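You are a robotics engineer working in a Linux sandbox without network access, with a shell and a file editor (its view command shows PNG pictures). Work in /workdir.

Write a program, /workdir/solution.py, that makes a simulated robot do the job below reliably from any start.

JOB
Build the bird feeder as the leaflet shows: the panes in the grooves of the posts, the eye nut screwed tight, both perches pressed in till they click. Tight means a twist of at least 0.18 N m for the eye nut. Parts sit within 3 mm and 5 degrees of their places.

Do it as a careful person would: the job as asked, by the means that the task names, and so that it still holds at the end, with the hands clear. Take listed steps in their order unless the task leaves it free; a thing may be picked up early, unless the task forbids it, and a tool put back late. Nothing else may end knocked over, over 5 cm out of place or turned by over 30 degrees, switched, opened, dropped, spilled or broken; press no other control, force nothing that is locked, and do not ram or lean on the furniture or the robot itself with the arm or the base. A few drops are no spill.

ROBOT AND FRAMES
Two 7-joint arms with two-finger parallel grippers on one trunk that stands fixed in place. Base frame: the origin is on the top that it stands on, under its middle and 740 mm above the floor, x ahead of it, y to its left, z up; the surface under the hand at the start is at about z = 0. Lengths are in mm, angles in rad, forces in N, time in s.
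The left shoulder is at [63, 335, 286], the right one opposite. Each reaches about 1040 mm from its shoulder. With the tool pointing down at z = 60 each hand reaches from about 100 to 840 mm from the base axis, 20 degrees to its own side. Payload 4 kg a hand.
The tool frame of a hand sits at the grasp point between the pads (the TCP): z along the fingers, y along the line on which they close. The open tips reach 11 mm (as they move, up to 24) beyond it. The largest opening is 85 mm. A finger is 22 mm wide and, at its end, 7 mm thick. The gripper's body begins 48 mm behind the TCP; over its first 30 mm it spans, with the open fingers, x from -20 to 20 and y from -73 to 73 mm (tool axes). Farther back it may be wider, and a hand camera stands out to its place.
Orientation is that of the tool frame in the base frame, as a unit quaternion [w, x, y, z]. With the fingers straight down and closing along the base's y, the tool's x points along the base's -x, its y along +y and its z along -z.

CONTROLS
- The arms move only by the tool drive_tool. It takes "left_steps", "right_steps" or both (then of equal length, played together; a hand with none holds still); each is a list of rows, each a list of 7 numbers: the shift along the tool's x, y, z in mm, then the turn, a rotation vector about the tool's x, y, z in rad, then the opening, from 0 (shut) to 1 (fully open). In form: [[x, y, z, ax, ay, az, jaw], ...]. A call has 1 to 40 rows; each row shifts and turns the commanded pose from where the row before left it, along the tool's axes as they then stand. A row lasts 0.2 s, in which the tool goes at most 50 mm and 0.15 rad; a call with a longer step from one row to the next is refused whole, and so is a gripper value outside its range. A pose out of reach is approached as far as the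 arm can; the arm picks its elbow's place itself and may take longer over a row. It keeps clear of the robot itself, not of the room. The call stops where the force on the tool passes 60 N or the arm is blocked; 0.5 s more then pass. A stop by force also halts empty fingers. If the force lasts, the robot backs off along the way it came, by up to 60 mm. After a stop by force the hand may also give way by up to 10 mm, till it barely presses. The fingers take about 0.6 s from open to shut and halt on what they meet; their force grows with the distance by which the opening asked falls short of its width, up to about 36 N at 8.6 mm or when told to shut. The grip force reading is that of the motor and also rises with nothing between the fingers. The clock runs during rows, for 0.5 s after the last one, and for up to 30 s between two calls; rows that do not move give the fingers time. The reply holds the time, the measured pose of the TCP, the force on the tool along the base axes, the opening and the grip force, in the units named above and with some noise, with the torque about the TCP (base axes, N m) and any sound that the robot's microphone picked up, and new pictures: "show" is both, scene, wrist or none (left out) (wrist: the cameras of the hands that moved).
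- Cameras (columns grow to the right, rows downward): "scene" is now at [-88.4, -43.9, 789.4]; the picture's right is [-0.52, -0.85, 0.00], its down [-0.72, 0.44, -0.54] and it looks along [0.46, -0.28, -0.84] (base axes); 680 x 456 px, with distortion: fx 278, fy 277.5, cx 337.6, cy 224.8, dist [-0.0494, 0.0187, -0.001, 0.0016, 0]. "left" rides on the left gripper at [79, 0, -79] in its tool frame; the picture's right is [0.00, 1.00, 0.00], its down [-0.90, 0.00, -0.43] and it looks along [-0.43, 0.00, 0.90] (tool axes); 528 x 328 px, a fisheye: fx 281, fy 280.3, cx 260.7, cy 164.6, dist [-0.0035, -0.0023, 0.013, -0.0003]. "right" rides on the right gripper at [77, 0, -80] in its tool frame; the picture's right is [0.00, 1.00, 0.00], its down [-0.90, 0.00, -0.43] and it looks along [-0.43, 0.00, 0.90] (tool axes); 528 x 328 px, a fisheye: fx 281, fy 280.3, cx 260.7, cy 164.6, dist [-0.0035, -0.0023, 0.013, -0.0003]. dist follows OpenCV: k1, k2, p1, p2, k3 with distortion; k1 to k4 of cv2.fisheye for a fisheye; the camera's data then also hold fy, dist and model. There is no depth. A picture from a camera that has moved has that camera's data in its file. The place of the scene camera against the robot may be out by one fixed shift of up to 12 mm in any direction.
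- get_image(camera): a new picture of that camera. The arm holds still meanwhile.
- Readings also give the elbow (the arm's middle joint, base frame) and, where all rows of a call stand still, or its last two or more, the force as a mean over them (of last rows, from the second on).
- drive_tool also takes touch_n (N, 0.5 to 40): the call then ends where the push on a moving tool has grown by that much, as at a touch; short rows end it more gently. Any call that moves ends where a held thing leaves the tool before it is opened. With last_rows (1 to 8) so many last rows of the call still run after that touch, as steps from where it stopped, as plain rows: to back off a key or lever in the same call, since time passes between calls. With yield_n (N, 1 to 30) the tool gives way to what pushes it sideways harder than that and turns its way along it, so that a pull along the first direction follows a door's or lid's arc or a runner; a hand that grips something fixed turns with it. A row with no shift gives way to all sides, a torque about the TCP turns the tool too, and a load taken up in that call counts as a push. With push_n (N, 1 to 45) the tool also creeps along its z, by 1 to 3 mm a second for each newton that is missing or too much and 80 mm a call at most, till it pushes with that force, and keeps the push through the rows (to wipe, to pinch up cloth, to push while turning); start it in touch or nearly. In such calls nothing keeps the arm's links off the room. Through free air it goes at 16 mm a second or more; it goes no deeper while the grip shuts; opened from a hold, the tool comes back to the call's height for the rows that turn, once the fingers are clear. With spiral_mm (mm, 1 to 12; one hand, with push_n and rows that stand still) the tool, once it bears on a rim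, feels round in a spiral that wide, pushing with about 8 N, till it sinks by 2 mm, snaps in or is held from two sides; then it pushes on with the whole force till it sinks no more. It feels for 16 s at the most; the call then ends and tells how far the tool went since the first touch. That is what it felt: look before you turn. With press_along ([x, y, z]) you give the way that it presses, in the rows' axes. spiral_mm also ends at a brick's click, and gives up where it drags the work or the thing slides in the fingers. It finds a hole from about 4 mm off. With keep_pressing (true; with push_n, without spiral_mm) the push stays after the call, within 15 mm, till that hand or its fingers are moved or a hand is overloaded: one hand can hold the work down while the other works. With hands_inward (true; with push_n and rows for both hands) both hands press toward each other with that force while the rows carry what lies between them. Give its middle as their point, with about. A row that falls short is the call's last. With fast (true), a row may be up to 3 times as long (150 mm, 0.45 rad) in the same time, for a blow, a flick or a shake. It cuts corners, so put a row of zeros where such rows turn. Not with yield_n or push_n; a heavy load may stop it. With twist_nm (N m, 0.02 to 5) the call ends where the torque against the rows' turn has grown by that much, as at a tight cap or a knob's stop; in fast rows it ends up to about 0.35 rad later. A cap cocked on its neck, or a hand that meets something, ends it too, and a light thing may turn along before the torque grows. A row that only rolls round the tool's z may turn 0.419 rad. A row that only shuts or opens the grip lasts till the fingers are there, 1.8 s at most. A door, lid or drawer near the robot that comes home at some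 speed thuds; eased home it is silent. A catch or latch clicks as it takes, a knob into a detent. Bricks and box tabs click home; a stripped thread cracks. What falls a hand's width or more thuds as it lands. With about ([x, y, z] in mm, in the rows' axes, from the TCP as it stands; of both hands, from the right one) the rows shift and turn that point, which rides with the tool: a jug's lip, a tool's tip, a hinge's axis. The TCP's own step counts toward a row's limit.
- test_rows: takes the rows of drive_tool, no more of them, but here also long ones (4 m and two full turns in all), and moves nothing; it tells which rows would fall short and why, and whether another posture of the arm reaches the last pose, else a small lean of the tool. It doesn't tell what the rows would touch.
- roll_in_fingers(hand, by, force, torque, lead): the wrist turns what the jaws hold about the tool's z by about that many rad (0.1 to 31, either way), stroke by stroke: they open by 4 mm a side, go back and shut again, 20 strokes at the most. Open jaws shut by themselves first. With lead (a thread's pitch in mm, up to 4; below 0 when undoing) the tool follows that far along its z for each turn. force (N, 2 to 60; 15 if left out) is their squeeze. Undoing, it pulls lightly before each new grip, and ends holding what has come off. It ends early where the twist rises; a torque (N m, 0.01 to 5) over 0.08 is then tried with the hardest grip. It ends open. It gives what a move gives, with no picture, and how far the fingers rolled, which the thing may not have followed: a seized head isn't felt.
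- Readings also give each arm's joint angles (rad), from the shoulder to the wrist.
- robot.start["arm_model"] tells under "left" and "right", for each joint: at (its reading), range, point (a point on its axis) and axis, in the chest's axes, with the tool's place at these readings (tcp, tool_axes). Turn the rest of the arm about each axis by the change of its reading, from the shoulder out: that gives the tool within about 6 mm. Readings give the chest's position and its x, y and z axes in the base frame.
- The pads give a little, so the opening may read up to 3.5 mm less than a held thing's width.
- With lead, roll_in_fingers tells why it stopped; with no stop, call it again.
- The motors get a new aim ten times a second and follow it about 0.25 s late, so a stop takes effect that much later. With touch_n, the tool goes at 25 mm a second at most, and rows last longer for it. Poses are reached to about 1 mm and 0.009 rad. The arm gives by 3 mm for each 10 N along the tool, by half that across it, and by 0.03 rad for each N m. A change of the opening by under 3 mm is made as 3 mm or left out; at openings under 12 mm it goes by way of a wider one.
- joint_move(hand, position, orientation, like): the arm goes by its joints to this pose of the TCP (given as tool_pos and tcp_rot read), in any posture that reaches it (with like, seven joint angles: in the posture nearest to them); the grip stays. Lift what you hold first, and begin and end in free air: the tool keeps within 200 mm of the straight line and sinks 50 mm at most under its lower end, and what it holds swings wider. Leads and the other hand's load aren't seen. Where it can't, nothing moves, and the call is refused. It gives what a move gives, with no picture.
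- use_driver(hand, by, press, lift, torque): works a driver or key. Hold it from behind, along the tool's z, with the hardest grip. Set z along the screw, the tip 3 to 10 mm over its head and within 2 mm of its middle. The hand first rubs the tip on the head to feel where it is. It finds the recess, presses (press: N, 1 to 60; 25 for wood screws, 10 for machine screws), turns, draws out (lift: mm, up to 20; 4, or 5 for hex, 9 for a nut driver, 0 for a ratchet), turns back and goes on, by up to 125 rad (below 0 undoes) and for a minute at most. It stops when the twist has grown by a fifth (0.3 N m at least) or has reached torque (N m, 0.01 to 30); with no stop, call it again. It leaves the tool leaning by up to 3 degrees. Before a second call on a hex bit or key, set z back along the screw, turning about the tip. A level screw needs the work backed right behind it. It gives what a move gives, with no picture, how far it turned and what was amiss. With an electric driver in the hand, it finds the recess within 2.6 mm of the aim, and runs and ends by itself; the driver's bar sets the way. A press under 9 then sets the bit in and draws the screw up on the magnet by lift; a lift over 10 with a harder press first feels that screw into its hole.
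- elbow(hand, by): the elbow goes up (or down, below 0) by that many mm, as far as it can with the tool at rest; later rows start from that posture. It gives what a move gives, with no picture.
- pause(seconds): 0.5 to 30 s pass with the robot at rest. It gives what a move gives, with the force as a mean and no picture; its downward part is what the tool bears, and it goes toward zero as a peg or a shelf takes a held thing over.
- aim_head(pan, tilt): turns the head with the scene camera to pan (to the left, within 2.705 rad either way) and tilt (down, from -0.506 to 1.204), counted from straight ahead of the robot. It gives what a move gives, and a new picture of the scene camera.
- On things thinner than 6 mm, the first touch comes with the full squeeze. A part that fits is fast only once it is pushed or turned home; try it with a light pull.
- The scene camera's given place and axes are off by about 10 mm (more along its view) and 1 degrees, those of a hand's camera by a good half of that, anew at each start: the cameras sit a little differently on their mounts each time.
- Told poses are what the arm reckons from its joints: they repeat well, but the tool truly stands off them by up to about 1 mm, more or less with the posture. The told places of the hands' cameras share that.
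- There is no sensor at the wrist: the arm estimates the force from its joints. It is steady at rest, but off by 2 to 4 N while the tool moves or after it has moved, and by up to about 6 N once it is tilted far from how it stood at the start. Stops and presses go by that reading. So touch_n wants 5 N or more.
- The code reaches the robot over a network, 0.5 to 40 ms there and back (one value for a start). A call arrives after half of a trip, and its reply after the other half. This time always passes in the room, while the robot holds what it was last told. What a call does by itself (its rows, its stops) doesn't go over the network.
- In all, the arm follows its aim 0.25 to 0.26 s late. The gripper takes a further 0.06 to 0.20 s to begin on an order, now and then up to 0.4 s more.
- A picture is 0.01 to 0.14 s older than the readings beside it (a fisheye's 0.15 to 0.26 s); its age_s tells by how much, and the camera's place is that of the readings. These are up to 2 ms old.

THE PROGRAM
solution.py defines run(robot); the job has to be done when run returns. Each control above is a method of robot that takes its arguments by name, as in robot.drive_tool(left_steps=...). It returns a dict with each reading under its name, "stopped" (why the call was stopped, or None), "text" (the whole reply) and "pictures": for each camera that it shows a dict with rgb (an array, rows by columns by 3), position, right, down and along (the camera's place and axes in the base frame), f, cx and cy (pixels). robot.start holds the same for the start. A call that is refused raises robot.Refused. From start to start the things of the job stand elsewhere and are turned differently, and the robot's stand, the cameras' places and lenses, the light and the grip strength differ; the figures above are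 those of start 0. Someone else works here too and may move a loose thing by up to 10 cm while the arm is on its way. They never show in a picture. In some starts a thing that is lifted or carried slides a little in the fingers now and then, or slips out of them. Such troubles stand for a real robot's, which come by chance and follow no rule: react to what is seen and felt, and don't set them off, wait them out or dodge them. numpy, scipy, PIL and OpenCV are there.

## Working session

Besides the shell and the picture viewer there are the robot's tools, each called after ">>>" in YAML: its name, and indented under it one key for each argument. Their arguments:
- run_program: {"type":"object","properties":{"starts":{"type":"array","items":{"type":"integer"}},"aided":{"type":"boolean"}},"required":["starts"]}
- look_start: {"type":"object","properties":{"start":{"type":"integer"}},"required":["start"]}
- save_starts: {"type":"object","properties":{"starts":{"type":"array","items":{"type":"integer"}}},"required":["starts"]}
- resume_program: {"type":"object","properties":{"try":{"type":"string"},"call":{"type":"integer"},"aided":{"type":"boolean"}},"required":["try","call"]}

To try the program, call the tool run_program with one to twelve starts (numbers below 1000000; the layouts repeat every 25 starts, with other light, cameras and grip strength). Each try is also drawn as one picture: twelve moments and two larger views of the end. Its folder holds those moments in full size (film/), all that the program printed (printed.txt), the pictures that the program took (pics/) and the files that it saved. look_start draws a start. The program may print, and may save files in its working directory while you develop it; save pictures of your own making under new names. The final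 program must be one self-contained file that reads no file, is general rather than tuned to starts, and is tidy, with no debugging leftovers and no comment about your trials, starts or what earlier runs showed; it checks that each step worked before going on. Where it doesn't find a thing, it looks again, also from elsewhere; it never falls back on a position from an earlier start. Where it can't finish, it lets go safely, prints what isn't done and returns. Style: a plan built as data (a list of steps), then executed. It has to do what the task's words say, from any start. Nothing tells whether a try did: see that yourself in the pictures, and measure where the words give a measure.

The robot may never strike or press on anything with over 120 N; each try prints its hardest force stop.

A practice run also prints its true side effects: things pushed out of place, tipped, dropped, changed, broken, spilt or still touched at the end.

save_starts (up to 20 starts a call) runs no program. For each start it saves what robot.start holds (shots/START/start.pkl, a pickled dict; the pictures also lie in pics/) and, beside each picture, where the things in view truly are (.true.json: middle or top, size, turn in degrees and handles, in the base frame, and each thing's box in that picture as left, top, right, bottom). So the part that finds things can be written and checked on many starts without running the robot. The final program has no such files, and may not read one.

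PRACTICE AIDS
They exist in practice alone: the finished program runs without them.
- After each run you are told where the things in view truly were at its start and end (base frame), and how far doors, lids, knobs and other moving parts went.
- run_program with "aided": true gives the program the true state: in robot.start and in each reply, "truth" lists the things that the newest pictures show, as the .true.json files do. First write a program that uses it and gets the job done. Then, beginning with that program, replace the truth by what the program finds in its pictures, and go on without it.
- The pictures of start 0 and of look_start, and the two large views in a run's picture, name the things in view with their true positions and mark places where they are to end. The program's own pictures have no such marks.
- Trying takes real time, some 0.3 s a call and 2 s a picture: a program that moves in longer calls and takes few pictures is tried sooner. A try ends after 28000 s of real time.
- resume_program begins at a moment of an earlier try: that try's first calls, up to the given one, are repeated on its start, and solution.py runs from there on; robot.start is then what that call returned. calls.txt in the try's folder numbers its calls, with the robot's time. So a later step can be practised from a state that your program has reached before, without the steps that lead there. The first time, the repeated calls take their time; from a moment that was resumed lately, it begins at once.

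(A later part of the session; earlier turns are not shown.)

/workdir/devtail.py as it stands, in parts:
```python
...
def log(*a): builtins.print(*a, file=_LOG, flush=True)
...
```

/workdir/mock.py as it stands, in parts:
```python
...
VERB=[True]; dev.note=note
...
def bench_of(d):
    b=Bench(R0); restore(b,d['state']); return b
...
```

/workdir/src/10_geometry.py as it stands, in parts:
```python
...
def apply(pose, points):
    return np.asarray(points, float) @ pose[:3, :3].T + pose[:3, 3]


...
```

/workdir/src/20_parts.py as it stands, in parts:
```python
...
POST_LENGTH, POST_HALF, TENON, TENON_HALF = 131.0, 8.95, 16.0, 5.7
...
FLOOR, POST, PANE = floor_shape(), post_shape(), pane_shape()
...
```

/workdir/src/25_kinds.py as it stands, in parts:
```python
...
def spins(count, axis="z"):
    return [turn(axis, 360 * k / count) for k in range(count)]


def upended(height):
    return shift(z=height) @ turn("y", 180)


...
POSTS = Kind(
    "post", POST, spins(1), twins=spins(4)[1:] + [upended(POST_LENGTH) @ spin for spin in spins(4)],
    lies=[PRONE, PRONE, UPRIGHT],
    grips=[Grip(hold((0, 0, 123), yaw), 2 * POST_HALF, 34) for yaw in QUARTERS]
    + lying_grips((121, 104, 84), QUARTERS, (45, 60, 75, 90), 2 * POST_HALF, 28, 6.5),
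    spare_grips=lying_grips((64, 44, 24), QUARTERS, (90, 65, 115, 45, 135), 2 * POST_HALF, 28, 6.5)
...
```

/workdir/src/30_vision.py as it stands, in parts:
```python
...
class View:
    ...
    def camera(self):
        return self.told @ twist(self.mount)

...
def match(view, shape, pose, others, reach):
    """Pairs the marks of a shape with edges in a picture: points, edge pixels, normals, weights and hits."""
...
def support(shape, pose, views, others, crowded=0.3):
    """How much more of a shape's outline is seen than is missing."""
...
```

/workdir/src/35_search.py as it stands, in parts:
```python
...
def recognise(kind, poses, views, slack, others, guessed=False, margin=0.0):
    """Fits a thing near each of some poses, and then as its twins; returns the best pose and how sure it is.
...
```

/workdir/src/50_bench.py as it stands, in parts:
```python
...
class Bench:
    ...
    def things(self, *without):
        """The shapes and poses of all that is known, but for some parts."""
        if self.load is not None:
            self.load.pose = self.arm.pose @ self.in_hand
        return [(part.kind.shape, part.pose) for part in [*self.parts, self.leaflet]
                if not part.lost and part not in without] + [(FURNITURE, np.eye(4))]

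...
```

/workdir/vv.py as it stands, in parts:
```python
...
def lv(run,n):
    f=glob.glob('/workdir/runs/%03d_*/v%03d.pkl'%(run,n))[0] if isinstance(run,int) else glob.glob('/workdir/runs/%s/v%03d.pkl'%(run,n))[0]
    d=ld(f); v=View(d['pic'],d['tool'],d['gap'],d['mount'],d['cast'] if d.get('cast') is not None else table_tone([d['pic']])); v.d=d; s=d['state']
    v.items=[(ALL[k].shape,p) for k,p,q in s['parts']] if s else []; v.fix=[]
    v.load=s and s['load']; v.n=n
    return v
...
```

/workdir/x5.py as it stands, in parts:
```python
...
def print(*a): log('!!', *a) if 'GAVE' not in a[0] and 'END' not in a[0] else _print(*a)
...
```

```bash
cd /workdir; cat tt.py; python tt.py 056_start191 33,65,71,84,99,117 post; cat vv.py
```

```text
# tt.py run view name: truth entries
import pickle,sys
for v in sys.argv[2].split(','):
    d=pickle.load(open('runs/%s/v%03d.pkl'%(sys.argv[1],int(v)),'rb'))
    for t in d['truth'] or []:
        if sys.argv[3] in t['name']: print(v,d['call'],t['centre'],t['size'],t['yaw'],t['tilt'])
33 106 [622.0, -576.0, 76.0] [18.0, 18.0, 131.0] 86.0 0
33 106 [627.0, -512.0, 76.0] [18.0, 18.0, 131.0] 86.0 0
33 106 [631.0, -447.0, 76.0] [18.0, 18.0, 131.0] 176.0 0
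33 106 [557.0, -171.0, 68.0] [18.0, 18.0, 131.0] -178.0 0
65 210 [465.0, -174.0, 68.0] [18.0, 18.0, 131.0] -88.0 0
65 210 [558.0, -729.0, 9.0] [18.0, 18.0, 131.0] 51.0 90
65 210 [606.0, -405.0, 74.0] [18.0, 18.0, 131.0] -169.0 0
65 210 [557.0, -171.0, 68.0] [18.0, 18.0, 131.0] -179.0 0
71 229 [465.0, -174.0, 68.0] [18.0, 18.0, 131.0] -88.0 0
71 229 [558.0, -729.0, 9.0] [18.0, 18.0, 131.0] 51.0 90
71 229 [468.0, -265.0, 68.0] [18.0, 18.0, 131.0] 2.0 0
71 229 [557.0, -171.0, 68.0] [18.0, 18.0, 131.0] -179.0 0
84 279 [465.0, -174.0, 68.0] [18.0, 18.0, 131.0] -88.0 0
84 279 [559.0, -262.0, 84.0] [18.0, 18.0, 131.0] -178.0 180
84 279 [468.0, -265.0, 68.0] [18.0, 18.0, 131.0] 2.0 0
84 279 [557.0, -171.0, 68.0] [18.0, 18.0, 131.0] -179.0 0
99 334 [465.0, -174.0, 68.0] [18.0, 18.0, 131.0] -88.0 0
99 334 [559.0, -261.0, 84.0] [18.0, 18.0, 131.0] -178.0 180
99 334 [468.0, -265.0, 68.0] [18.0, 18.0, 131.0] 2.0 0
99 334 [557.0, -171.0, 68.0] [18.0, 18.0, 131.0] -179.0 0
117 393 [465.0, -174.0, 68.0] [18.0, 18.0, 131.0] -88.0 0
117 393 [559.0, -259.0, 84.0] [18.0, 18.0, 131.0] -178.0 180
117 393 [468.0, -265.0, 68.0] [18.0, 18.0, 131.0] 2.0 0
117 393 [557.0, -171.0, 68.0] [18.0, 18.0, 131.0] -179.0 0
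from dev import *
ALL = [FLOORS, CONES, POSTS, PANES, ROOFS, NUTS, PERCHES, RACKS, BOARDS]
def lv(run,n):
    f=glob.glob('/workdir/runs/%03d_*/v%03d.pkl'%(run,n))[0] if isinstance(run,int) else glob.glob('/workdir/runs/%s/v%03d.pkl'%(run,n))[0]
    d=ld(f); v=View(d['pic'],d['tool'],d['gap'],d['mount'],d['cast'] if d.get('cast') is not None else table_tone([d['pic']])); v.d=d; s=d['state']
    v.items=[(ALL[k].shape,p) for k,p,q in s['parts']] if s else []; v.fix=[]
    v.load=s and s['load']; v.n=n
    return v
def raw(v,sc=1,label=True):
    im=cv2.resize(v.rgb[:,:,::-1].clip(0,255).astype(np.uint8),None,fx=sc,fy=sc,interpolation=cv2.INTER_CUBIC)
    if label: cv2.putText(im,str(v.n),(4,14),0,0.5,(0,255,255),1)
    return im
if __name__=='__main__':
    run=sys.argv[1]; run=int(run) if run.isdigit() else run; sc=float(sys.argv[2]); ims=[]
    for a in sys.argv[3:]:
        v=lv(run,int(a.rstrip('o')))
        ims.append(show(v,v.items+v.fix,sc,crop=False) if a.endswith('o') else raw(v,sc))
    sheet(ims)
```

```bash
cd /workdir; cat src/35_search.py; grep -n -i -A14 "def post\|^POST\b\|^POST =" src/20_parts.py | head -60; python vv.py 056_start191 1.3 49 58 59 60 73 78 79 84
```

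```text
# ---------------------------------------------------------------- searching for a thing

CHANCE = np.random.default_rng(1)
BEARINGS, UNSEEN = 8, 0.3
LEVELS = (0.0, BOARD_TOP, BOARD_TOP, DECK)
CLIMB = ((9, 5, 150), (7, 5, 100), (5, 3, 80), (4, 3, 60), (3, 3, 40), (2.5, 1, 36), (2, 1, 30), (1.2, 1, 30))


def on_table(points):
    return np.all((points > (315, -780, -1)) & (points < (TABLE_EDGE, 380, 260)), axis=-1)


class Chart:
    """Half-size maps of what a picture holds beside the known things: a shape's colour, and edges by bearing."""

    def __init__(self, view, shape, others):
        self.view, self.shape = view, shape
        grid = np.stack(np.meshgrid(*(np.arange(0, size - 1, 2.0) for size in view.size)), axis=-1)
        maps = view.compare(grid.reshape(-1, 2), shape, others)
        self.depth, face, self.colour = (np.float32(each).reshape(grid.shape[:2]) for each in maps)
        known = (cv2.morphologyEx(face, cv2.MORPH_GRADIENT, np.ones((3, 3))) > 0) | (face == ROOM)
        dx, dy = (cv2.Sobel(view.smooth, -1, *order, scale=1 / 8) for order in ((1, 0), (0, 1)))
        slopes = [np.linalg.norm(dy * np.cos(a) - dx * np.sin(a), axis=2) for a in np.arange(BEARINGS) * np.pi / BEARINGS]
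        edges = [clearness(slopes[k] - 1.5 * slopes[k - BEARINGS // 2]) for k in range(BEARINGS)]
        edges = [cv2.resize(edge, known.shape[::-1], interpolation=cv2.INTER_AREA) * ~known for edge in edges]
        self.edges = {}
        for width in (5, 3, 1):
            widened = [cv2.GaussianBlur(cv2.dilate(edge, np.ones((width, width))), (0, 0), 0.4 * width) for edge in edges]
            self.edges[width] = np.maximum(widened, UNSEEN * known)

    def cells(self, points):
        """The pixels of some points, their rows and columns in the maps, and whether the picture shows them."""
        pixels = self.view.project(points)
        columns, rows = np.moveaxis((pixels / 2).round().clip(0, self.view.size // 2 - 1).astype(int), -1, 0)
        far = np.linalg.norm(points - self.view.camera[:3, 3], axis=-1)
        return pixels, rows, columns, self.view.inside(pixels) & (far < self.depth[rows, columns] + 4)

    def colour_at(self, points):
        _, rows, columns, shown = self.cells(points)
        return np.where(shown, self.colour[rows, columns], UNSEEN)

    def colour_merit(self, turns, places):
        return self.colour_at(some(self.shape.core, 10) @ turns.transpose(0, 2, 1) + places[:, None]).mean(1)

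    def edge_merit(self, turns, places, width):
        marks = some(self.shape.marks, 24 if width > 1 else 60)
        points, tangents = (marks[:, k:k + 3] @ turns.transpose(0, 2, 1) for k in (0, 3))
        points += places[:, None]
        points += marks[:, 6:7] * unit(np.cross(tangents, self.view.camera[:3, 3] - points))
        pixels, rows, columns, shown = self.cells(points)
        run = self.view.project(points + tangents) - pixels
        bearings = (np.arctan2(run[..., 1], run[..., 0]) * BEARINGS / np.pi).round().astype(int) % BEARINGS
        return np.where(shown, self.edges[width][bearings, rows, columns], 0.6 * UNSEEN).mean(1)


def scattered(kind, seeds, count, tumbled):
    """Random poses that each cover one of the seeds: at rest on a level, or also slanting and higher up."""
    shape = kind.shape
    slant = CHANCE.normal(size=(count, 3)) * (1, 1, 0) * CHANCE.choice((0, 0.15, 0.5, 1.3), (count, 1)) * tumbled
    turns = Rotation.from_euler("z", CHANCE.uniform(0, 2 * np.pi, (count, 1))) * Rotation.from_rotvec(slant)
    turns = turns.as_matrix() @ CHANCE.choice(kind.lies if tumbled else [np.eye(4)], count)[:, :3, :3]
    places = CHANCE.choice(seeds, count) - np.einsum("nij,nj->ni", turns, CHANCE.choice(shape.core, count))
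    resting = -(turns[:, 2] @ shape.skin[ConvexHull(shape.skin).vertices].T).min(1)
    resting += CHANCE.choice(LEVELS, count) * bool(kind.grips)
    places[:, 2] = np.where(CHANCE.random(count) < 0.25 * tumbled, np.maximum(places[:, 2], resting), resting)
    return turns, places


def climb(charts, kind, turns, places, tumbled):
    """Shakes each pose about, less and less, and keeps what suits the pictures better."""
    middle, size = (kind.shape.low + kind.shape.high) / 2, np.linalg.norm(kind.shape.high - kind.shape.low)
    freedom = np.array([1, 1, bool(kind.grips), tumbled, tumbled, 1]) / np.repeat([1, 0.4 * size], 3)
    for stride, width, keep in CLIMB:
        steps = CHANCE.normal(size=(len(turns), 30, 6)) * freedom * stride * np.linspace(0, 1.5, 30)[:, None]
        middles = (places + turns @ middle)[:, None] + steps[..., :3]
        turns = Rotation.from_rotvec(steps[..., 3:].reshape(-1, 3)).as_matrix() @ turns.repeat(30, axis=0)
        places = middles.reshape(-1, 3) - turns @ middle
        merits = sum(chart.edge_merit(turns, places, width) + 0.6 * chart.colour_merit(turns, places) for chart in charts)
        best = merits.reshape(-1, 30).argmax(1) + 30 * np.arange(len(steps))
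        best = best[np.argsort(-merits[best])[:keep]]
        turns, places = turns[best], places[best]
    return [np.vstack([np.c_[axes, place], (0, 0, 0, 1)]) for axes, place in zip(turns, places)]


def guesses(kind, views, others, middle, radius, tumbled):
    """Rough poses near a place where the pictures may show a thing of this kind, the likeliest first."""
    charts = [Chart(view, kind.shape, others) for view in views]
    seeds = CHANCE.uniform(-1, 1, (250000, 3)) * (radius, radius, 0) + (*middle[:2], 0)
    seeds[:, 2] = CHANCE.exponential(45 if tumbled else 20, len(seeds))
    seeds = seeds[on_table(seeds)]
    colours = np.prod([chart.colour_at(seeds) for chart in charts], axis=0) ** (1 / len(charts))
    odds = (colours - UNSEEN - 0.03).clip(1e-4) ** 2
    turns, places = scattered(kind, CHANCE.choice(seeds, 3000, p=odds / odds.sum()), 220000 if tumbled else 45000, tumbled)
    merits = sum(chart.colour_merit(turns, places) for chart in charts)
    best = np.argsort(-merits)[:len(merits) // 3]
    turns, places, merits = turns[best], places[best], merits[best]
    merits = 0.6 * merits + sum(chart.edge_merit(turns, places, 5) for chart in charts)
    best = np.argsort(-merits)[:240]
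    poses = []
    for pose in climb(charts, kind, turns[best], places[best], tumbled):
        if len(poses) < 5 and all(apart(kind, pose, other) > 5 for other in poses):
            poses.append(pose)
            yield pose


def apart(kind, a, b):
    """How far two poses of a thing are from each other, at its farthest point."""
    points = some(kind.shape.skin, 30)
    return min(np.linalg.norm(apply(a @ spin, points) - apply(b, points), axis=1).max() for spin in kind.turns)


FAINT, SURE, QUITE_SURE, PLAIN = 0.4, 0.55, 0.7, 0.8


def sureness(shape, pose, share, views, others):
    """How well both edges and colours bear a fitted pose out (0 to 1). Glass has faint edges but a telling colour."""
    colour = colour_share(shape, pose, views, others)
    return min(share * min(colour / 0.36, 1.0) + 0.35 * max(colour - 0.45, 0) * (shape is PANE), 1.0)


def rests(kind, pose, others):
    """Whether a pose is on the table, on a board with its rests, or against something. Slender things need a prop to lean."""
    heights = apply(pose, kind.shape.skin)[:, 2]
    lies = (heights.mean() if kind.slender and pose[2, 2] < 0.998 else heights.min()) < 20
    propped = lies or any(kind.shape.gap(other, inv(pose) @ where, 4.0) < 4 for other, where in others)
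    return propped and heights.min() > -6 or not kind.grips


def clashes(shape, pose, others):
    """Whether a shape reaches well into another thing, or at all into a standing pane."""
    return any(-other.distance(apply(inv(where) @ pose, shape.core), 0.0)
               > (0.1 if other is PANE and abs(where[2, 2]) > 0.99 else 2.5) for other, where in others)


def recognise(kind, poses, views, slack, others, guessed=False, margin=0.0):
    """Fits a thing near each of some poses, and then as its twins; returns the best pose and how sure it is.

    The slack is across and up (mm), then in tilt (degrees). A pose may not be the double of another thing of its
    kind or reach into one, nor a guessed one into any thing. A twin has to suit the pictures better by the margin.
    """
    shape = kind.shape
    solid = [other for other in others if guessed or other[0] is shape]
    middle, size = (shape.low + shape.high) / 2, np.linalg.norm((shape.high - shape.low)[:2])

    def refined(pose, across, up, tilt):
        spin = np.clip(np.degrees(2 * across / size), 3, 20) if pose[2, 2] > 0.9 else 3
        pivot = shift(*apply(pose, middle))
        pose, share = fit(shape, pose, views, (across, across, up, tilt, tilt, spin), others, pivot)
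        doubled = any(other is shape and apart(kind, pose, where) < 15 for other, where in others)
        possible = on_table(apply(pose, middle)) and rests(kind, pose, others) and not (doubled or clashes(shape, pose, solid))
        return pose, sureness(shape, pose, share, views, others) * possible

    def merit(pose):
        return support(shape, pose, views, others, 0.0) + margin * (apart(kind, pose, best) < 8) - 100 * (pose[2, 2] < -0.7)

    best, sure = max((refined(pose, *slack) for pose in poses), key=lambda each: each[1], default=(None, 0.0))
    if not kind.twins or sure < 0.6 * SURE:
        return best, sure
    twins = [UPRIGHT, *kind.twins]
    found = [refined(best @ twin, min(slack[0], 1.5), *slack[1:]) for twin in twins if (best @ twin)[2, 2] > -0.7]
    pose, sure = max([(best, sure)] + found, key=lambda each: merit(each[0]))
    return max((pose @ twin for twin in twins), key=merit), sure
50:def post_shape():
51-    """The foot of the tenon is the origin; the grooves face +x and +y."""
52-    shape = Shape([RED_WOOD], 3.0)
53-    h, g, deep, sill = POST_HALF, GROOVE_HALF, POST_HALF - GROOVE_DEPTH, TENON + SILL
54-    shape.solid(square(h, TENON), square(h, POST_LENGTH))
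55-    shape.solid(square(4, 0), square(TENON_HALF, 3), square(TENON_HALF, TENON + 1))
56-    outline = [(-h, -h), (h, -h), (h, -g), (deep, -g), (deep, g), (h, g),
57-               (h, h), (g, h), (g, deep), (-g, deep), (-g, h), (-h, h)]
58-    shape.loop(np.array([(x, y, POST_LENGTH) for x, y in outline])).loop(square(h, TENON)).loop(square(TENON_HALF, 3))
59-    for x, y in outline:
60-        if h in (abs(x), abs(y)):
61-            shape.line((x, y, TENON if abs(x) == abs(y) else sill), (x, y, POST_LENGTH))
62-    return shape.line((h, -g, sill), (h, g, sill)).line((-g, h, sill), (g, h, sill))
63-
64-
```

View /workdir/v/a.png

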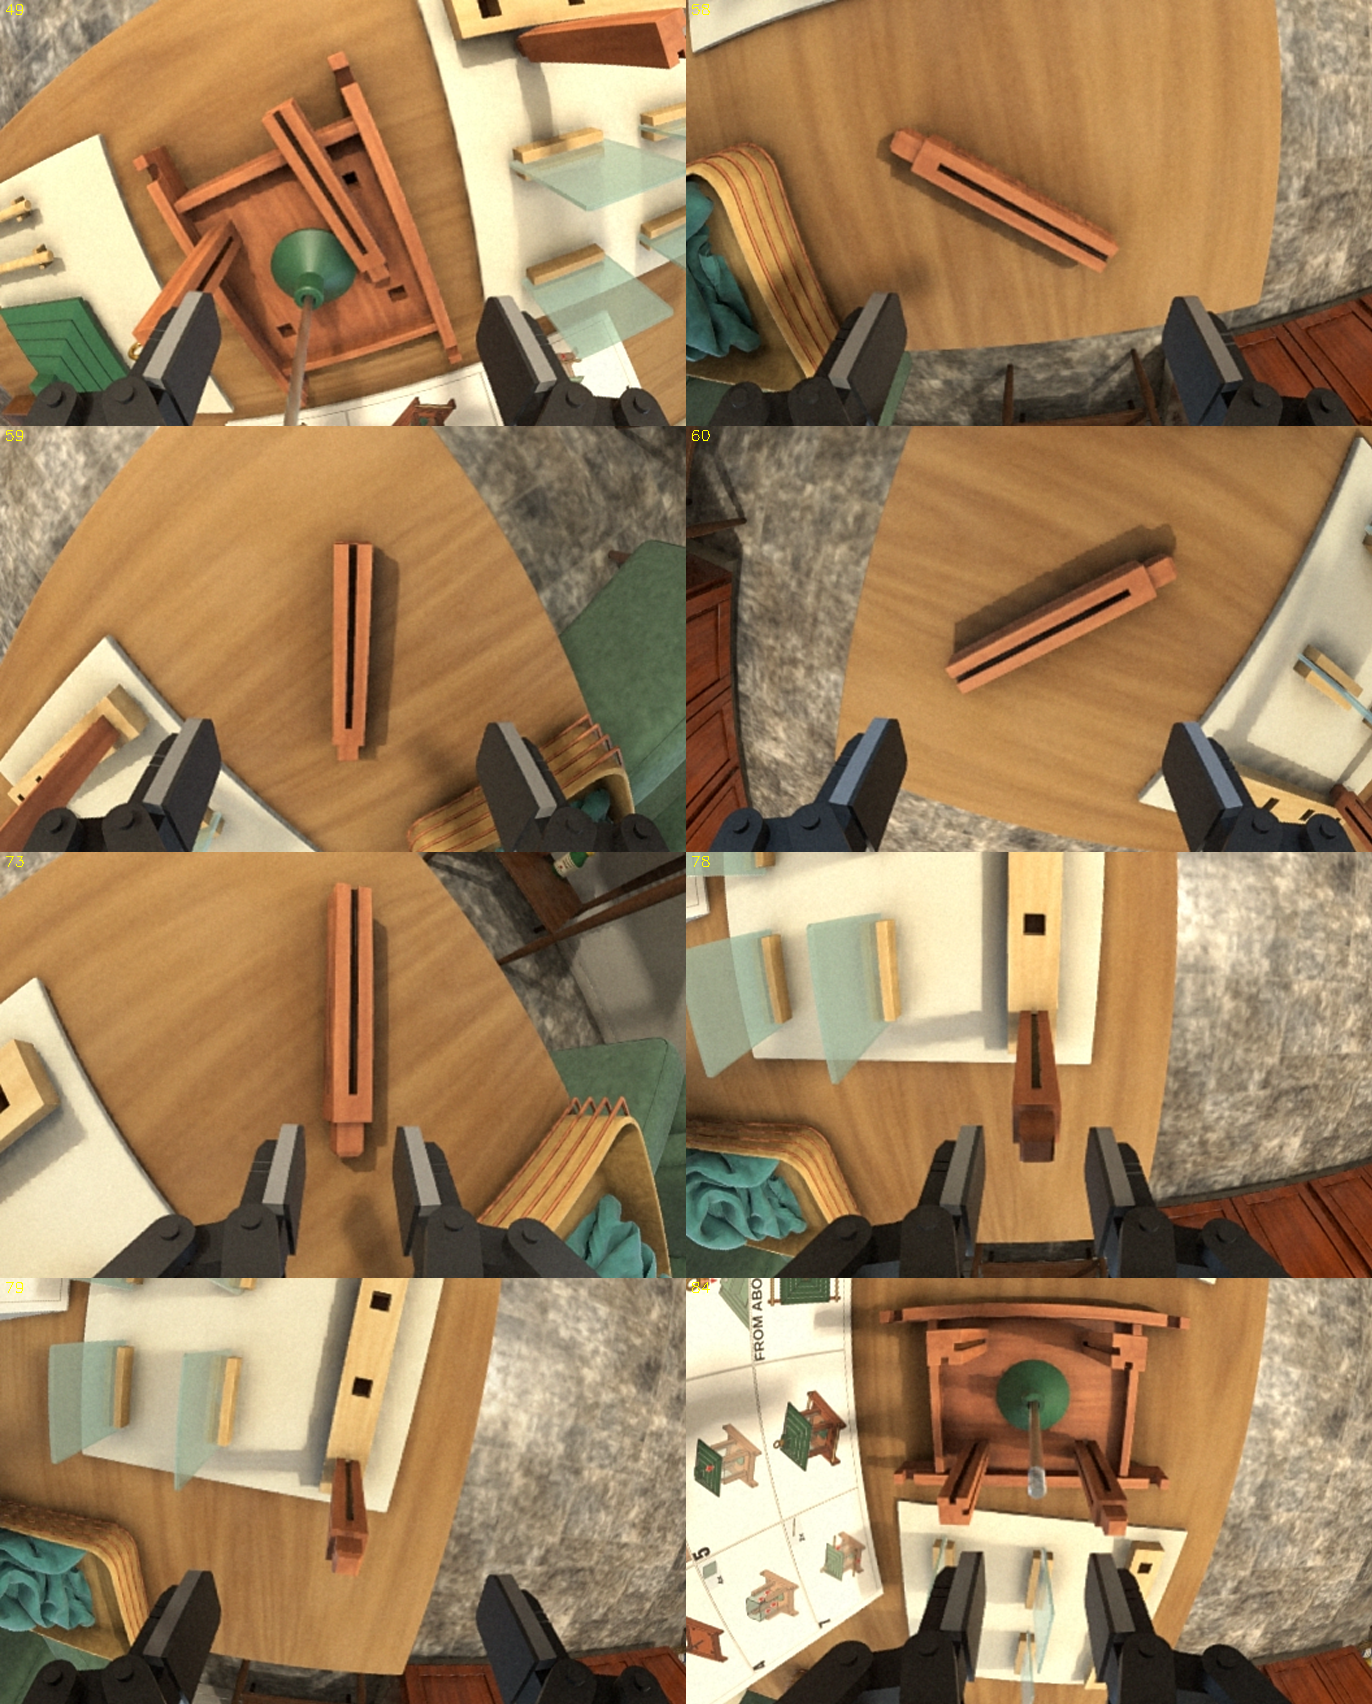

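```bash
cd /workdir; sed -n 100,283p src/30_vision.py; cat mock.py | head -90
```

```text
        depth, _, colour = self.compare(pixels, shape, others)
        return colour[np.linalg.norm(points - self.camera[:3, 3], axis=1) < depth]

    def outline(self, shape, pose, others=()):
        """The marks of a shape that this picture shows: their places on it, pixels, normals and labels."""
        eye = apply(inv(pose), self.camera[:3, 3])
        points, tangents, radii, tapers, labels = np.split(shape.marks, [3, 6, 7, 8], axis=1)
        ahead = np.sum((eye - points) * tangents, axis=1, keepdims=True)
        sight = eye - points - ahead * tangents
        lean = (np.abs(radii) - tapers * ahead) / (np.linalg.norm(sight, axis=1, keepdims=True) + 1e-9)
        outward = np.sign(radii) * unit(np.cross(tangents, sight)) * np.sqrt((1 - lean ** 2).clip(0)) + unit(sight) * lean
        points, tangents = points + np.abs(radii) * outward, unit(tangents - tapers * outward)
        pixels = self.project(apply(pose, points))
        run = self.project(apply(pose, points + 0.1 * tangents)) - pixels
        scale = 0.1 * self.focal[0] / np.linalg.norm(points - eye, axis=1)
        keep = self.inside(pixels) & (np.linalg.norm(run, axis=1) > 0.12 * scale) & (np.abs(lean[:, 0]) < 1)
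        keep[keep] = ~shape.hides(eye, points[keep], -0.12)
        keep[keep] = ~self.hidden(apply(pose, points[keep]), others)
        return points[keep], pixels[keep], unit(run[keep])[:, ::-1] * (1, -1), labels[keep, 0]

    def slopes(self, pixels, normals, reach):
        """How fast the colour changes along the normals, at half-pixel steps: the steps, slopes and their peaks."""
        steps = np.arange(-reach - 1.0, reach + 1.01, 0.5)
        line = pixels[:, None] + steps[:, None] * normals[:, None]
        sideways = normals[:, None, ::-1] * (1, -1)
        colours = sum(cv2.remap(self.smooth, (line + side * sideways).astype(np.float32), None, cv2.INTER_CUBIC,
                                borderMode=cv2.BORDER_REPLICATE) for side in (-1, 0, 1)) / 3
        slope = np.linalg.norm(colours[:, 2:] - colours[:, :-2], axis=2)
        return steps[2:-2], slope, (slope[:, 1:-1] >= slope[:, :-2]) & (slope[:, 1:-1] > slope[:, 2:])

    def edges(self, pixels, normals, reach):
        """How far along its normal the likeliest edge lies from each pixel, and how clear it is (0 to 1)."""
        steps, slope, peaks = self.slopes(pixels, normals, reach)
        merit = np.sqrt(slope[:, 1:-1]) * peaks * np.exp(-0.5 * (steps / (0.7 * reach)) ** 2)
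        rows, best = np.arange(len(pixels)), merit.argmax(1)
        a, b, c = (slope[rows, best + k] for k in range(3))
        offset = steps[best] + 0.25 * ((c - a) / np.maximum(2 * b - a - c, 1e-6)).clip(-1, 1)
        return offset, clearness(b) * (merit.max(1) > 0)


def clearness(slope):
    return ((slope - 3.0) / 12.0).clip(0, 1)


FINGERS = {}


def fingers(gap):
    """The part of the hand that its own camera sees."""
    whole = hand(gap)
    if whole not in FINGERS:
        FINGERS[whole] = Shape()
        FINGERS[whole].solids, FINGERS[whole].balls = whole.solids[:9], whole.balls[:9]
    return FINGERS[whole]


def crowding(pixels, normals, labels):
    """For each mark, the distance across to the nearest other line that runs beside it."""
    room = np.full(len(pixels), 9.0)
    i, j = cKDTree(pixels).query_pairs(12.0, output_type="ndarray").T
    beside = (labels[i] != labels[j]) & (np.abs(np.sum(normals[i] * normals[j], axis=1)) > 0.95)
    i, j = i[beside], j[beside]
    across = np.abs(np.sum((pixels[i] - pixels[j]) * normals[i], axis=1))
    apart = (across > 0.15) | (np.linalg.norm(pixels[i] - pixels[j], axis=1) < 2)       # else one only prolongs the other
    np.minimum.at(room, np.r_[i[apart], j[apart]], np.r_[across[apart], across[apart]])
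    return room


def weights_of(pixels, normals, labels, crowded=0.3):
    """Marks count for less on a long line, and where another line runs close beside them."""
    apart = ((crowding(pixels, normals, labels) - 1.0) / 2.5).clip(crowded, 1)
    return apart * (1 + np.bincount(labels.astype(int))[labels.astype(int)] / 6.0) ** -0.5


def match(view, shape, pose, others, reach):
    """Pairs the marks of a shape with edges in a picture: points, edge pixels, normals, weights and hits."""
    points, pixels, normals, labels = view.outline(shape, pose, others)
    if not len(points):
        return points, pixels, normals, np.zeros(0), np.zeros(0)
    offset, clear = view.edges(pixels, normals, reach)
    return (points, pixels + offset[:, None] * normals, normals, clear * weights_of(pixels, normals, labels),
            (np.abs(offset) < 1.0) * (clear > 0.15))


SCATTER = np.random.default_rng(0).standard_normal((1500, 6)) * np.linspace(0, 1.3, 1500)[:, None] ** 0.3


def sweep(shape, pivot, rest, views, slack, others, reach=24):
    """The step about the pivot that lays the most marks on edges, found by trying many at once."""
    rates, profiles = [], []
    for view in views:
        points, pixels, normals, labels = view.outline(shape, pivot @ rest, others)
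        if len(points):
            moved = [view.project(apply(pivot @ twist(step) @ rest, points)) for step in np.diag(slack / 50)]
            rates.append(50 * np.sum((np.array(moved) - pixels) * normals, axis=2))
            _, slope, peaks = view.slopes(pixels, normals, reach)
            profiles.append(np.sqrt(slope[:, 1:-1].clip(4, 60) - 4) / 6 * peaks * weights_of(pixels, normals, labels)[:, None])
    if not rates:
        return np.zeros(6)
    rates, profiles = np.hstack(rates), np.vstack(profiles).astype(np.float32)
    rows = np.arange(len(profiles))
    best = np.zeros((1, 6))
    for spread, blur, keep in ((1.0, 3.0, 6), (0.3, 2.0, 3), (0.1, 1.4, 1)):
        soft = cv2.filter2D(profiles, -1, np.exp(-0.5 * (np.arange(-8, 9) / blur) ** 2)[None]).clip(None, profiles.max())
        soft -= soft.mean(1, keepdims=True)
        soft[:, [0, -1]] = 0
        trials = np.vstack([best, np.resize(best, SCATTER.shape) + spread * SCATTER])
        columns = (2 * (trials @ rates + reach)).round().clip(0, 4 * reach).astype(int)
        merit = soft[rows, columns].sum(1) - 0.15 * np.sum(trials ** 2, axis=1)
        best = trials[np.argsort(-merit)[:keep]]
    return best[0] * slack


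def solve(residuals, start, slack, softness):
    """Robust least squares about zero; slack is how far each unknown may be expected from it."""
    x = start.copy()
    for _ in range(3):
        r = residuals(x)
        steps = np.diag(slack.clip(None, 1.0) * 1e-3)
        jacobian = np.array([(residuals(x + step)[0] - r[0]) / step.sum() for step in steps]).T
        weight = r[1] ** 2 / (1 + (r[0] / softness) ** 2) / 0.4 ** 2
        normal = jacobian.T @ (jacobian * weight[:, None]) + np.diag(slack ** -2.0)
        x = x - np.linalg.solve(normal, jacobian.T @ (weight * r[0]) + x / slack ** 2)
    return x


def spread(slack):
    return np.r_[slack[:3], np.radians(slack[3:])] + 1e-4


def misses(pairs, pose, mount=None):
    """How far the marks of a shape at this pose lie from the edges that they were paired with, and their weights."""
    offs = [np.sum((view.project(apply(pose, points), None if mount is None else view.told @ twist(mount)) - edges)
                   * normals, axis=1) for view, points, edges, normals, _, _ in pairs]
    return np.concatenate(offs), np.concatenate([pair[4] for pair in pairs])


def share_found(pairs):
    found = np.concatenate([pair[5] for pair in pairs])
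    return found.sum() / max(len(found), 12)


def fit(shape, pose, views, slack, others=(), pivot=None):
    """Refines a pose on the edges in some pictures; returns it and the share of its marks that were found.

    The slack (mm, then degrees) holds along the axes of the pivot, a pose that is the shape's own if left out.
    """
    pivot = pose if pivot is None else pivot
    rest, slack = inv(pivot) @ pose, spread(slack)
    step = sweep(shape, pivot, rest, views, slack, others)
    for reach in (2.5, 1.5, 1.5):
        pairs = [(view, *match(view, shape, pivot @ twist(step) @ rest, others, reach)) for view in views]
        step = solve(lambda x: misses(pairs, pivot @ twist(x) @ rest), step, slack, 0.3 * reach)
    return pivot @ twist(step) @ rest, share_found(pairs)


def fit_mount(shape, pose, views, slack, others, seen):
    """As fit, but it also mends the mount that the views share, in place. Each view has seen the shape at some pose."""
    mount = views[0].mount
    seen = [fit(shape, where, [view], (2, 2, 3, 0.5, 0.5, 1), others)[0] for view, where in zip(views, seen)]
    step, slack = np.r_[np.zeros(6), mount], np.r_[spread(slack), 8, 8, 8, 0.012, 0.012, 0.012]
    for reach, softness in ((1.5, 8.0), (3.0, 1.0), (2.0, 0.6), (1.5, 0.45)):
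        pairs = [(view, *match(view, shape, where, others, reach)) for view, where in zip(views, seen)]
        step = solve(lambda x: misses(pairs, pose @ twist(x), x[6:]), step, slack, softness)
        mount[:] = step[6:]
        seen = [pose @ twist(step)] * len(views)
    return seen[0], share_found(pairs)


def colour_share(shape, pose, views, others):
    """About 1 where the colours show the shape, 0.5 where it is of a colour with what is behind it, 0 where not."""
    colours = np.concatenate([view.colouring(shape, pose, others) for view in views])
    return colours.sum() / max(len(colours), 5)


def support(shape, pose, views, others, crowded=0.3):
    """How much more of a shape's outline is seen than is missing."""
    total = 0.0
    for view in views:
        _, pixels, normals, labels = view.outline(shape, pose, others)
        if len(pixels):
            offset, clear = view.edges(pixels, normals, 1.5)
            total += np.sum((np.sqrt(clear) * np.exp(-offset ** 2) - 0.5) * weights_of(pixels, normals, labels, crowded))
    return total
from tr import *
DEV=dict(calls=0,n=0,step=0)
exec(open('/workdir/devstate.py').read())
import dev
def note(what,*a):
    if VERB[0]: print('  ',what,*[ps(x) if getattr(x,'shape',0)==(4,4) else x if not isinstance(x,(Part,list)) else '' for x in a])
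VERB=[True]; dev.note=note
class R0:
    start=ld('/workdir/shots/0/start.pkl')
def bench_of(d):
    b=Bench(R0); restore(b,d['state']); return b
def truth_bench(s):
    V,T=load(s); b=Bench(R0); K=dict(floor=FLOORS,cone=CONES,post=POSTS,pane=PANES,roof=ROOFS,nut=NUTS,perch=PERCHES,rack=RACKS,tray=BOARDS)
    for k,P in T:
        p=[p for p in b.parts if p.kind is K[k] and p.lost][0]; p.pose=p.home=P; p.lost=False
    b.left.pose=b.left.aim=b.left.parked; b.arm.pose=b.arm.aim=V[13].tool
    return b
def go(b,T):
    o=b.other(b.arm); o.pose=o.aim=o.parked
    r=b.route(b.arm,T,14.0); m=''
    if r is None: r=b.route(b.arm,T,6.0); m='m6' if r else 'NOROUTE'
    b.arm.pose=b.arm.aim=T; return m
def simulate(b,kind):
    parts=sorted(b.loose(kind),key=lambda p:(p.pose is not p.home,np.linalg.norm(p.middle-b.floor.middle)))
    G=(seats,homes,lay_bys,turnabouts); L=list(itertools.product(G,parts,kind.hands))
    if os.environ.get('ORDER')=='B': L.sort(key=lambda x:x[1].pose is x[1].home)
    for goals,part,side in L:
        b.arm=getattr(b,side); c=choose_grip(b,part,goals(b,part))
        if c: break
    else: return None,'NOGRIP'
    g,P,tg=c; was=part.pose is part.home; part.pose=P; b.arm.opening=b.arm.gap=g.opening; o=[go(b,backed_off(P@g.pose))]
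    b.load,b.grip,b.in_hand,b.target=part,g,inv(g.pose),tg; b.arm.gap=g.width; b.arm.pose=b.arm.aim=raised(P@g.pose,30)
    o.append(go(b,raised(mouth_of(b),HOVER)@g.pose).replace('NOROUTE','NOCARRY')); b.load=None; part.pose=tg.pose
    if tg.base is b.floor: part.seat=tg.place
    if tg.base is None:
        up=part.pose[2,:3]; flat=max(((kind.lies[0]@spin)[2,:3] for spin in spins(4)),key=lambda w:w@up)
        if angle_between(up,flat)>kind.topples+1: flat=max(((lie@spin)[2,:3] for lie in kind.lies for spin in spins(24 if kind is CONES else 4)),key=lambda w:w@up)
        R=part.pose@twist(np.r_[0,0,0,unit(np.cross(flat,up))*np.radians(angle_between(flat,up))]); part.pose=raised(R,-apply(R,kind.shape.skin)[:,2].min())
    b.arm.gap=g.opening; b.arm.pose=b.arm.aim=backed_off(raised(tg.pose,tg.short)@g.pose,35)
    return was,'%s:%s%d%s'%(goals.__name__[:4],side[0],([*kind.grips,*kind.spare_grips,g]).index(g),''.join(o))
if __name__=='__main__':
    VERB[0]=len(sys.argv)==2
    for s in ([int(a) for a in sys.argv[1:]] or S12):
        b=truth_bench(s); t=time.time()
        print(s,*[simulate(b,kind)[1].replace('seat:','') for kind in [CONES]+[POSTS]*4+[PANES]*4+[ROOFS,NUTS,PERCHES,PERCHES]],'%.0fs'%(time.time()-t),flush=True)
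```

```bash
cd /workdir; cat > t50.py <<'E'
# end-for-end test of posts on logged sightings
from mock import *
from vv import lv
import re,random
VERB[0]=False
mode=sys.argv[1]; cases=[]
for f in sorted(glob.glob('runs/0[3-9]*/log.txt')):
    for l in open(f):
        m=re.match(r'\s+seen post v\[([\d, ]+)\] ([\d.]+) .*-> \[(.*?)\] \[(.*?)\]',l)
        if m and float(m[2])>=0.55:
            P=np.eye(4); P[:3,3]=[float(x) for x in m[3].split()]; P[:3,:3]=Rotation.from_euler('xyz',[float(x) for x in m[4].split()],degrees=True).as_matrix()
            if (P[2,2]<0.9)==(mode=='lie'): cases.append((f.split('/')[1],[int(x) for x in m[1].split(',')],P))
print(len(cases)); random.seed(1); random.shuffle(cases)
cases=sorted(cases[:int(sys.argv[2])]+[c for c in cases if c[0]=='056_start191' and (mode=='lie' or 77<c[1][0]<86)],key=lambda c:(c[0],c[1]))
out=[]
for run,ns,P in cases:
    try: V=[lv(run,n) for n in ns]
    except IndexError: continue
    V=[v for v in V if v.d['side']==V[0].d['side']]
    T=[np.array(t['centre']) for v in V for t in v.d['truth'] or [] if 'post' in t['name'] and t['size'][2]==131]
    if not T: continue
    b=bench_of(V[-1].d); mid=apply(P,(0,0,65.5))
    others=[(s,p) for s,p in b.things() if not (s is POST and np.linalg.norm(apply(p,(0,0,65.5))-mid)<25)]
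    F=P@upended(POST_LENGTH+TENON)
    d=[min(np.linalg.norm(apply(Q,(0,0,65.5))-t) for t in T) for Q in (P,F)]
    if min(d)>6: print(run,ns,'off',np.round(d)); continue
    A,B=(P,F) if d[0]<d[1] else (F,P)
    m=[max(support(POST,Q@s,V,others,0.0) for s in spins(4)) for Q in (A,B)]
    R,sure=recognise(POSTS,[B if mode=='lie' else P],V,(2,2,2),others)
    ok=np.linalg.norm(apply(R,(0,0,65.5))-apply(A,(0,0,65.5)))<6 and R[:3,2]@A[:3,2]>0
    far=np.linalg.norm(V[-1].camera[:3,3]-mid)
    out.append(m[0]-m[1])
    if d[0]>d[1] or not ok or m[0]-m[1]<2: print(run,ns,'was wrong' if d[0]>d[1] else '','NOW WRONG'*(not ok),'far %.0f'%far,np.round(m,1),round(sure,2),flush=True)
print(len(out),np.percentile(out,(0,5,25,50,75)).round(1))
E
export OMP_NUM_THREADS=1; time python t50.py lie 150
```

```text
146
039_start105 [31, 32, 33]  NOW WRONG far 340 [24.1 22.1] 0.81
039_start105 [37, 38, 39]  NOW WRONG far 205 [28.1 23.6] 0.83
039_start105 [45]  NOW WRONG far 190 [9.9 6.1] 0.92
039_start149 [38, 39, 40]  NOW WRONG far 402 [45.4 42.1] 0.88
039_start149 [41, 42, 43]  NOW WRONG far 192 [41.4 29.1] 0.76
039_start149 [49]  NOW WRONG far 205 [20.4 13.4] 0.82
048_start152 [51, 52, 53]  NOW WRONG far 344 [44.6 28.6] 0.84
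048_start152 [54, 55, 56]  NOW WRONG far 200 [22.1 10.1] 0.66
048_start152 [72]  NOW WRONG far 182 [19.   9.7] 0.84
048_start152 [72, 73, 74, 75]  NOW WRONG far 198 [54.8 33.9] 0.69
048_start152 [77, 78, 79]  NOW WRONG far 357 [49.3 41. ] 0.87
048_start152 [80]  NOW WRONG far 169 [21.8 12.2] 0.88
048_start152 [80, 81, 82, 83]  NOW WRONG far 200 [76.4 56.8] 0.83
048_start152 [84]  NOW WRONG far 211 [23.8 14. ] 0.86
048_start159 [86, 87, 88] off [40. 37.]
048_start161 [56, 57] off [69. 61.]
048_start161 [125, 126, 127] off [38. 40.]
048_start162 [31, 32, 33] off [89. 94.]
048_start162 [37, 38, 39] off [66. 76.]
048_start162 [40, 41, 42]  NOW WRONG far 221 [25.6 17.1] 0.0
048_start162 [43]  NOW WRONG far 185 [14.4  9.4] 0.87
048_start164 [42, 43, 44] was wrong NOW WRONG far 439 [33.  29.7] 0.88
048_start164 [45, 46, 47]  NOW WRONG far 195 [67.3 53.6] 0.79
048_start164 [48, 49, 50]  NOW WRONG far 397 [49.4 42.8] 0.93
048_start164 [48, 49, 50]  NOW WRONG far 356 [40.1 35.2] 0.85
048_start164 [51, 52, 53]  NOW WRONG far 197 [44.  29.2] 0.83
048_start164 [54]  NOW WRONG far 174 [21.9 17.6] 0.95
048_start164 [61]  NOW WRONG far 174 [14.1  8.9] 0.88
048_start164 [61, 62, 63, 64]  NOW WRONG far 198 [57.1 40.4] 0.84
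048_start164 [66, 67, 68] was wrong NOW WRONG far 378 [29.6 24.8] 0.92
048_start164 [69, 70, 71] was wrong NOW WRONG far 198 [37.5 32.1] 0.78
048_start164 [72] was wrong NOW WRONG far 181 [13.9 11.6] 0.85
048_start164 [72, 73, 74, 75] was wrong NOW WRONG far 199 [51.7 41.7] 0.8
048_start164 [77, 78, 79] was wrong NOW WRONG far 375 [32.7 26.7] 0.85
048_start164 [80] was wrong NOW WRONG far 197 [13.4 11.4] 0.91
048_start164 [81, 82, 83]  NOW WRONG far 373 [27.3 21.8] 0.85
048_start164 [84, 85, 86]  NOW WRONG far 198 [41.9 32.4] 0.8
048_start164 [87]  NOW WRONG far 168 [15.2  7.4] 0.84
048_start168 [38, 39, 40]  NOW WRONG far 365 [57.9 50.3] 0.81
048_start168 [41, 42, 43]  NOW WRONG far 196 [69.5 54.6] 0.81
048_start168 [49]  NOW WRONG far 216 [20.  10.8] 0.69
048_start173 [21, 22, 23]  NOW WRONG far 302 [16.8 11.4] 0.83
048_start173 [24, 25, 26]  NOW WRONG far 184 [68.8 56.9] 0.87
048_start173 [27]  NOW WRONG far 287 [29.6 24.1] 0.92
048_start173 [120, 121, 122] was wrong NOW WRONG far 319 [54.  42.1] 0.8
048_start173 [123, 124, 125] was wrong NOW WRONG far 186 [63.5 43.2] 0.83
048_start173 [146, 147, 148] off [20. 21.]
055_start175 [43, 44, 45]  NOW WRONG far 429 [31.8 26.9] 0.8
055_start175 [46, 47, 48]  NOW WRONG far 189 [61.2 45.4] 0.79
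055_start175 [50]  NOW WRONG far 190 [21.6 18.4] 0.86
055_start175 [50, 51, 52, 53]  NOW WRONG far 190 [79.2 62. ] 0.76
055_start176 [45, 46, 47]  NOW WRONG far 226 [31.1 26.6] 0.0
055_start176 [48]  NOW WRONG far 175 [13.9 12.7] 0.88
055_start180 [48, 49, 50]  NOW WRONG far 329 [23.  26.6] 0.87
055_start180 [51, 52, 53]  NOW WRONG far 193 [21.8 23.8] 0.75
055_start180 [62, 63, 64]  NOW WRONG far 398 [24.1 22.6] 0.91
055_start180 [76]  NOW WRONG far 126 [8.2 8.2] 0.82
055_start180 [76, 77, 78, 79]  NOW WRONG far 193 [24.7 28.1] 0.75
055_start180 [80]  NOW WRONG far 147 [9.8 9. ] 0.93
055_start180 [80, 81, 82, 83]  NOW WRONG far 192 [29.  33.9] 0.83
055_start180 [84]  NOW WRONG far 200 [12.3 11.4] 0.89
055_start180 [84, 85, 86, 87]  NOW WRONG far 192 [20.1 26.3] 0.71
055_start180 [88]  NOW WRONG far 201 [14.3 10.6] 0.84
055_start180 [91, 92, 93]  NOW WRONG far 369 [20.3 14.6] 0.75
055_start180 [94]  NOW WRONG far 178 [13.   7.7] 0.95
055_start180 [95, 96, 97]  NOW WRONG far 348 [29.3 20.5] 0.79
055_start180 [98, 99, 100]  NOW WRONG far 193 [29.9 23.8] 0.82
055_start180 [101]  NOW WRONG far 171 [11.5  6.6] 0.84
055_start180 [101, 102, 103, 104]  NOW WRONG far 193 [41.6 28.5] 0.84
055_start181 [31, 32, 33]  NOW WRONG far 446 [29.  27.3] 0.8
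055_start181 [34, 35, 36]  NOW WRONG far 190 [36.  29.9] 0.83
055_start181 [37]  NOW WRONG far 169 [14.1 13.1] 1.0
055_start181 [42, 43, 44]  NOW WRONG far 367 [23.6 21.4] 0.81
055_start181 [45, 46, 47]  NOW WRONG far 191 [30.4 27.4] 0.76
055_start181 [49, 50, 51]  NOW WRONG far 405 [38.2 30.9] 0.0
055_start181 [52, 53, 54]  NOW WRONG far 190 [58.7 47.2] 0.82
055_start181 [55]  NOW WRONG far 191 [12.3 12. ] 0.97
055_start181 [57]  NOW WRONG far 148 [15.1 14.6] 0.0
055_start181 [57, 58, 59, 60]  NOW WRONG far 191 [71.6 60.4] 0.84
055_start181 [64, 65, 66] off [ 8. 17.]
055_start181 [67, 68, 69]  NOW WRONG far 198 [57.  45.9] 0.75
055_start181 [71, 72, 73]  NOW WRONG far 447 [22.4 12.2] 0.68
055_start181 [74, 75, 76]  NOW WRONG far 188 [36.1 23.4] 0.82
055_start181 [77]  NOW WRONG far 204 [18.9 11. ] 0.76
055_start181 [86]  NOW WRONG far 170 [22.4 18.9] 0.92
055_start181 [86, 87, 88, 89]  NOW WRONG far 191 [60.8 50.2] 0.81
055_start181 [90]  NOW WRONG far 170 [21.1 17.6] 0.9
055_start181 [90, 91, 92, 93]  NOW WRONG far 191 [71.5 60.2] 0.81
055_start185 [43, 44, 45]  NOW WRONG far 326 [54.8 39.3] 0.82
055_start185 [46, 47, 48]  NOW WRONG far 193 [63.3 52. ] 0.87
055_start185 [49]  NOW WRONG far 207 [18.1 10.1] 0.86
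055_start188 [37, 38, 39]  NOW WRONG far 387 [52.3 49.1] 0.9
055_start188 [40, 41, 42]  NOW WRONG far 184 [46.6 37.8] 0.77
055_start188 [58, 59, 60]  NOW WRONG far 333 [51.5 43.2] 0.79
055_start188 [72, 73, 74]  NOW WRONG far 358 [40.  33.2] 0.75
055_start188 [78]  NOW WRONG far 148 [19.3 15.3] 0.86
055_start188 [80, 81, 82]  NOW WRONG far 360 [34.9 31.5] 0.75
055_start188 [88]  NOW WRONG far 156 [14.4 10.7] 0.85
055_start188 [88, 89, 90, 91]  NOW WRONG far 183 [57.6 45.1] 0.81
055_start188 [92]  NOW WRONG far 156 [15.4 11.1] 0.9
056_start189 [40, 41, 42]  NOW WRONG far 330 [58.8 42.7] 0.78
056_start189 [43, 44, 45]  NOW WRONG far 186 [53.1 43.5] 0.86
056_start189 [47, 48, 49]  NOW WRONG far 336 [27.5 29.6] 0.78
056_start189 [50, 51, 52]  NOW WRONG far 186 [42.5 36.1] 0.87
056_start189 [53]  NOW WRONG far 172 [12.1  7.7] 0.94
056_start189 [53, 54, 55, 56]  NOW WRONG far 186 [41.5 30. ] 0.8
056_start189 [61, 62, 63]  NOW WRONG far 340 [53.7 45.9] 0.81
056_start189 [64, 65, 66]  NOW WRONG far 339 [50.6 42.5] 0.79
056_start189 [67, 68, 69]  NOW WRONG far 340 [51.8 45.4] 0.81
056_start189 [70, 71, 72]  NOW WRONG far 340 [54.4 50.7] 0.81
056_start189 [73, 74, 75]  NOW WRONG far 341 [55.5 49.3] 0.82
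056_start189 [76, 77, 78]  NOW WRONG far 340 [54.3 47.9] 0.81
056_start189 [79, 80, 81]  NOW WRONG far 339 [54.2 44.8] 0.81
056_start189 [82, 83, 84]  NOW WRONG far 339 [54. 50.] 0.8
056_start189 [85, 86, 87]  NOW WRONG far 340 [53.8 44.6] 0.8
056_start189 [88, 89, 90]  NOW WRONG far 340 [49.3 39.9] 0.81
056_start189 [91, 92, 93]  NOW WRONG far 340 [55.2 47.3] 0.82
056_start189 [94, 95, 96]  NOW WRONG far 339 [52.1 43.4] 0.8
056_start189 [97, 98, 99]  NOW WRONG far 340 [55.3 46.5] 0.8
056_start190 [43, 44, 45]  NOW WRONG far 394 [33.4 24.5] 0.7
056_start190 [46, 47, 48]  NOW WRONG far 190 [39.  32.1] 0.83
056_start190 [49]  NOW WRONG far 196 [10.2  2.7] 0.9
056_start190 [51, 52, 53]  NOW WRONG far 347 [36.9 33.7] 0.82
056_start190 [54]  NOW WRONG far 191 [13.6 11.3] 0.96
056_start190 [54, 55, 56, 57]  NOW WRONG far 190 [52.9 42.8] 0.84
056_start190 [58]  NOW WRONG far 191 [12.2 10.7] 0.96
056_start191 [48, 49, 50] was wrong NOW WRONG far 218 [50.7 42.5] 0.0
056_start191 [48, 49, 50] was wrong NOW WRONG far 218 [50.7 42.5] 0.0
056_start191 [51] was wrong NOW WRONG far 182 [22.7 14.6] 0.85
056_start191 [51] was wrong NOW WRONG far 182 [22.7 14.6] 0.85
056_start191 [55, 56, 57] off [18.  6.]
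056_start191 [55, 56, 57] off [18.  6.]
056_start191 [58, 59, 60] was wrong NOW WRONG far 192 [66.  53.7] 0.83
056_start191 [58, 59, 60] was wrong NOW WRONG far 192 [66.  53.7] 0.83
056_start191 [73] was wrong NOW WRONG far 176 [22.8 16.3] 0.89
056_start191 [73] was wrong NOW WRONG far 176 [22.8 16.3] 0.89
056_start191 [73, 74, 75, 76] was wrong NOW WRONG far 185 [81.4 62.6] 0.84
056_start191 [73, 74, 75, 76] was wrong NOW WRONG far 185 [81.4 62.6] 0.84
056_start192 [45, 46, 47]  NOW WRONG far 415 [39.3 31.7] 0.81
056_start192 [48, 49, 50]  NOW WRONG far 196 [59.3 45.8] 0.8
056_start192 [51]  NOW WRONG far 181 [17.5 14.7] 0.96
056_start192 [51, 52, 53, 54]  NOW WRONG far 196 [76.5 62.5] 0.84
056_start192 [56, 57, 58]  NOW WRONG far 353 [54.2 48.4] 0.93
056_start192 [59]  NOW WRONG far 175 [20.8 16. ] 0.94
056_start195 [36, 37, 38]  NOW WRONG far 363 [51.6 42.3] 0.8
056_start195 [39, 40, 41]  NOW WRONG far 183 [60.6 49.9] 0.83
056_start195 [42]  NOW WRONG far 171 [12.3  9.5] 0.83
056_start195 [42, 43, 44, 45]  NOW WRONG far 184 [69.3 56.7] 0.8
056_start195 [46]  NOW WRONG far 171 [13.6  9.9] 0.86
056_start197 [40, 41, 42]  NOW WRONG far 453 [26.8 22.2] 0.76
056_start197 [43, 44, 45]  NOW WRONG far 196 [36.1 28.3] 0.87
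056_start197 [53]  NOW WRONG far 153 [16.7 13.8] 0.88
143 [-6.2  0.3  3.7  6.9 10. ]
real	1m18.211s
user	1m16.825s
sys	0m1.301s
```

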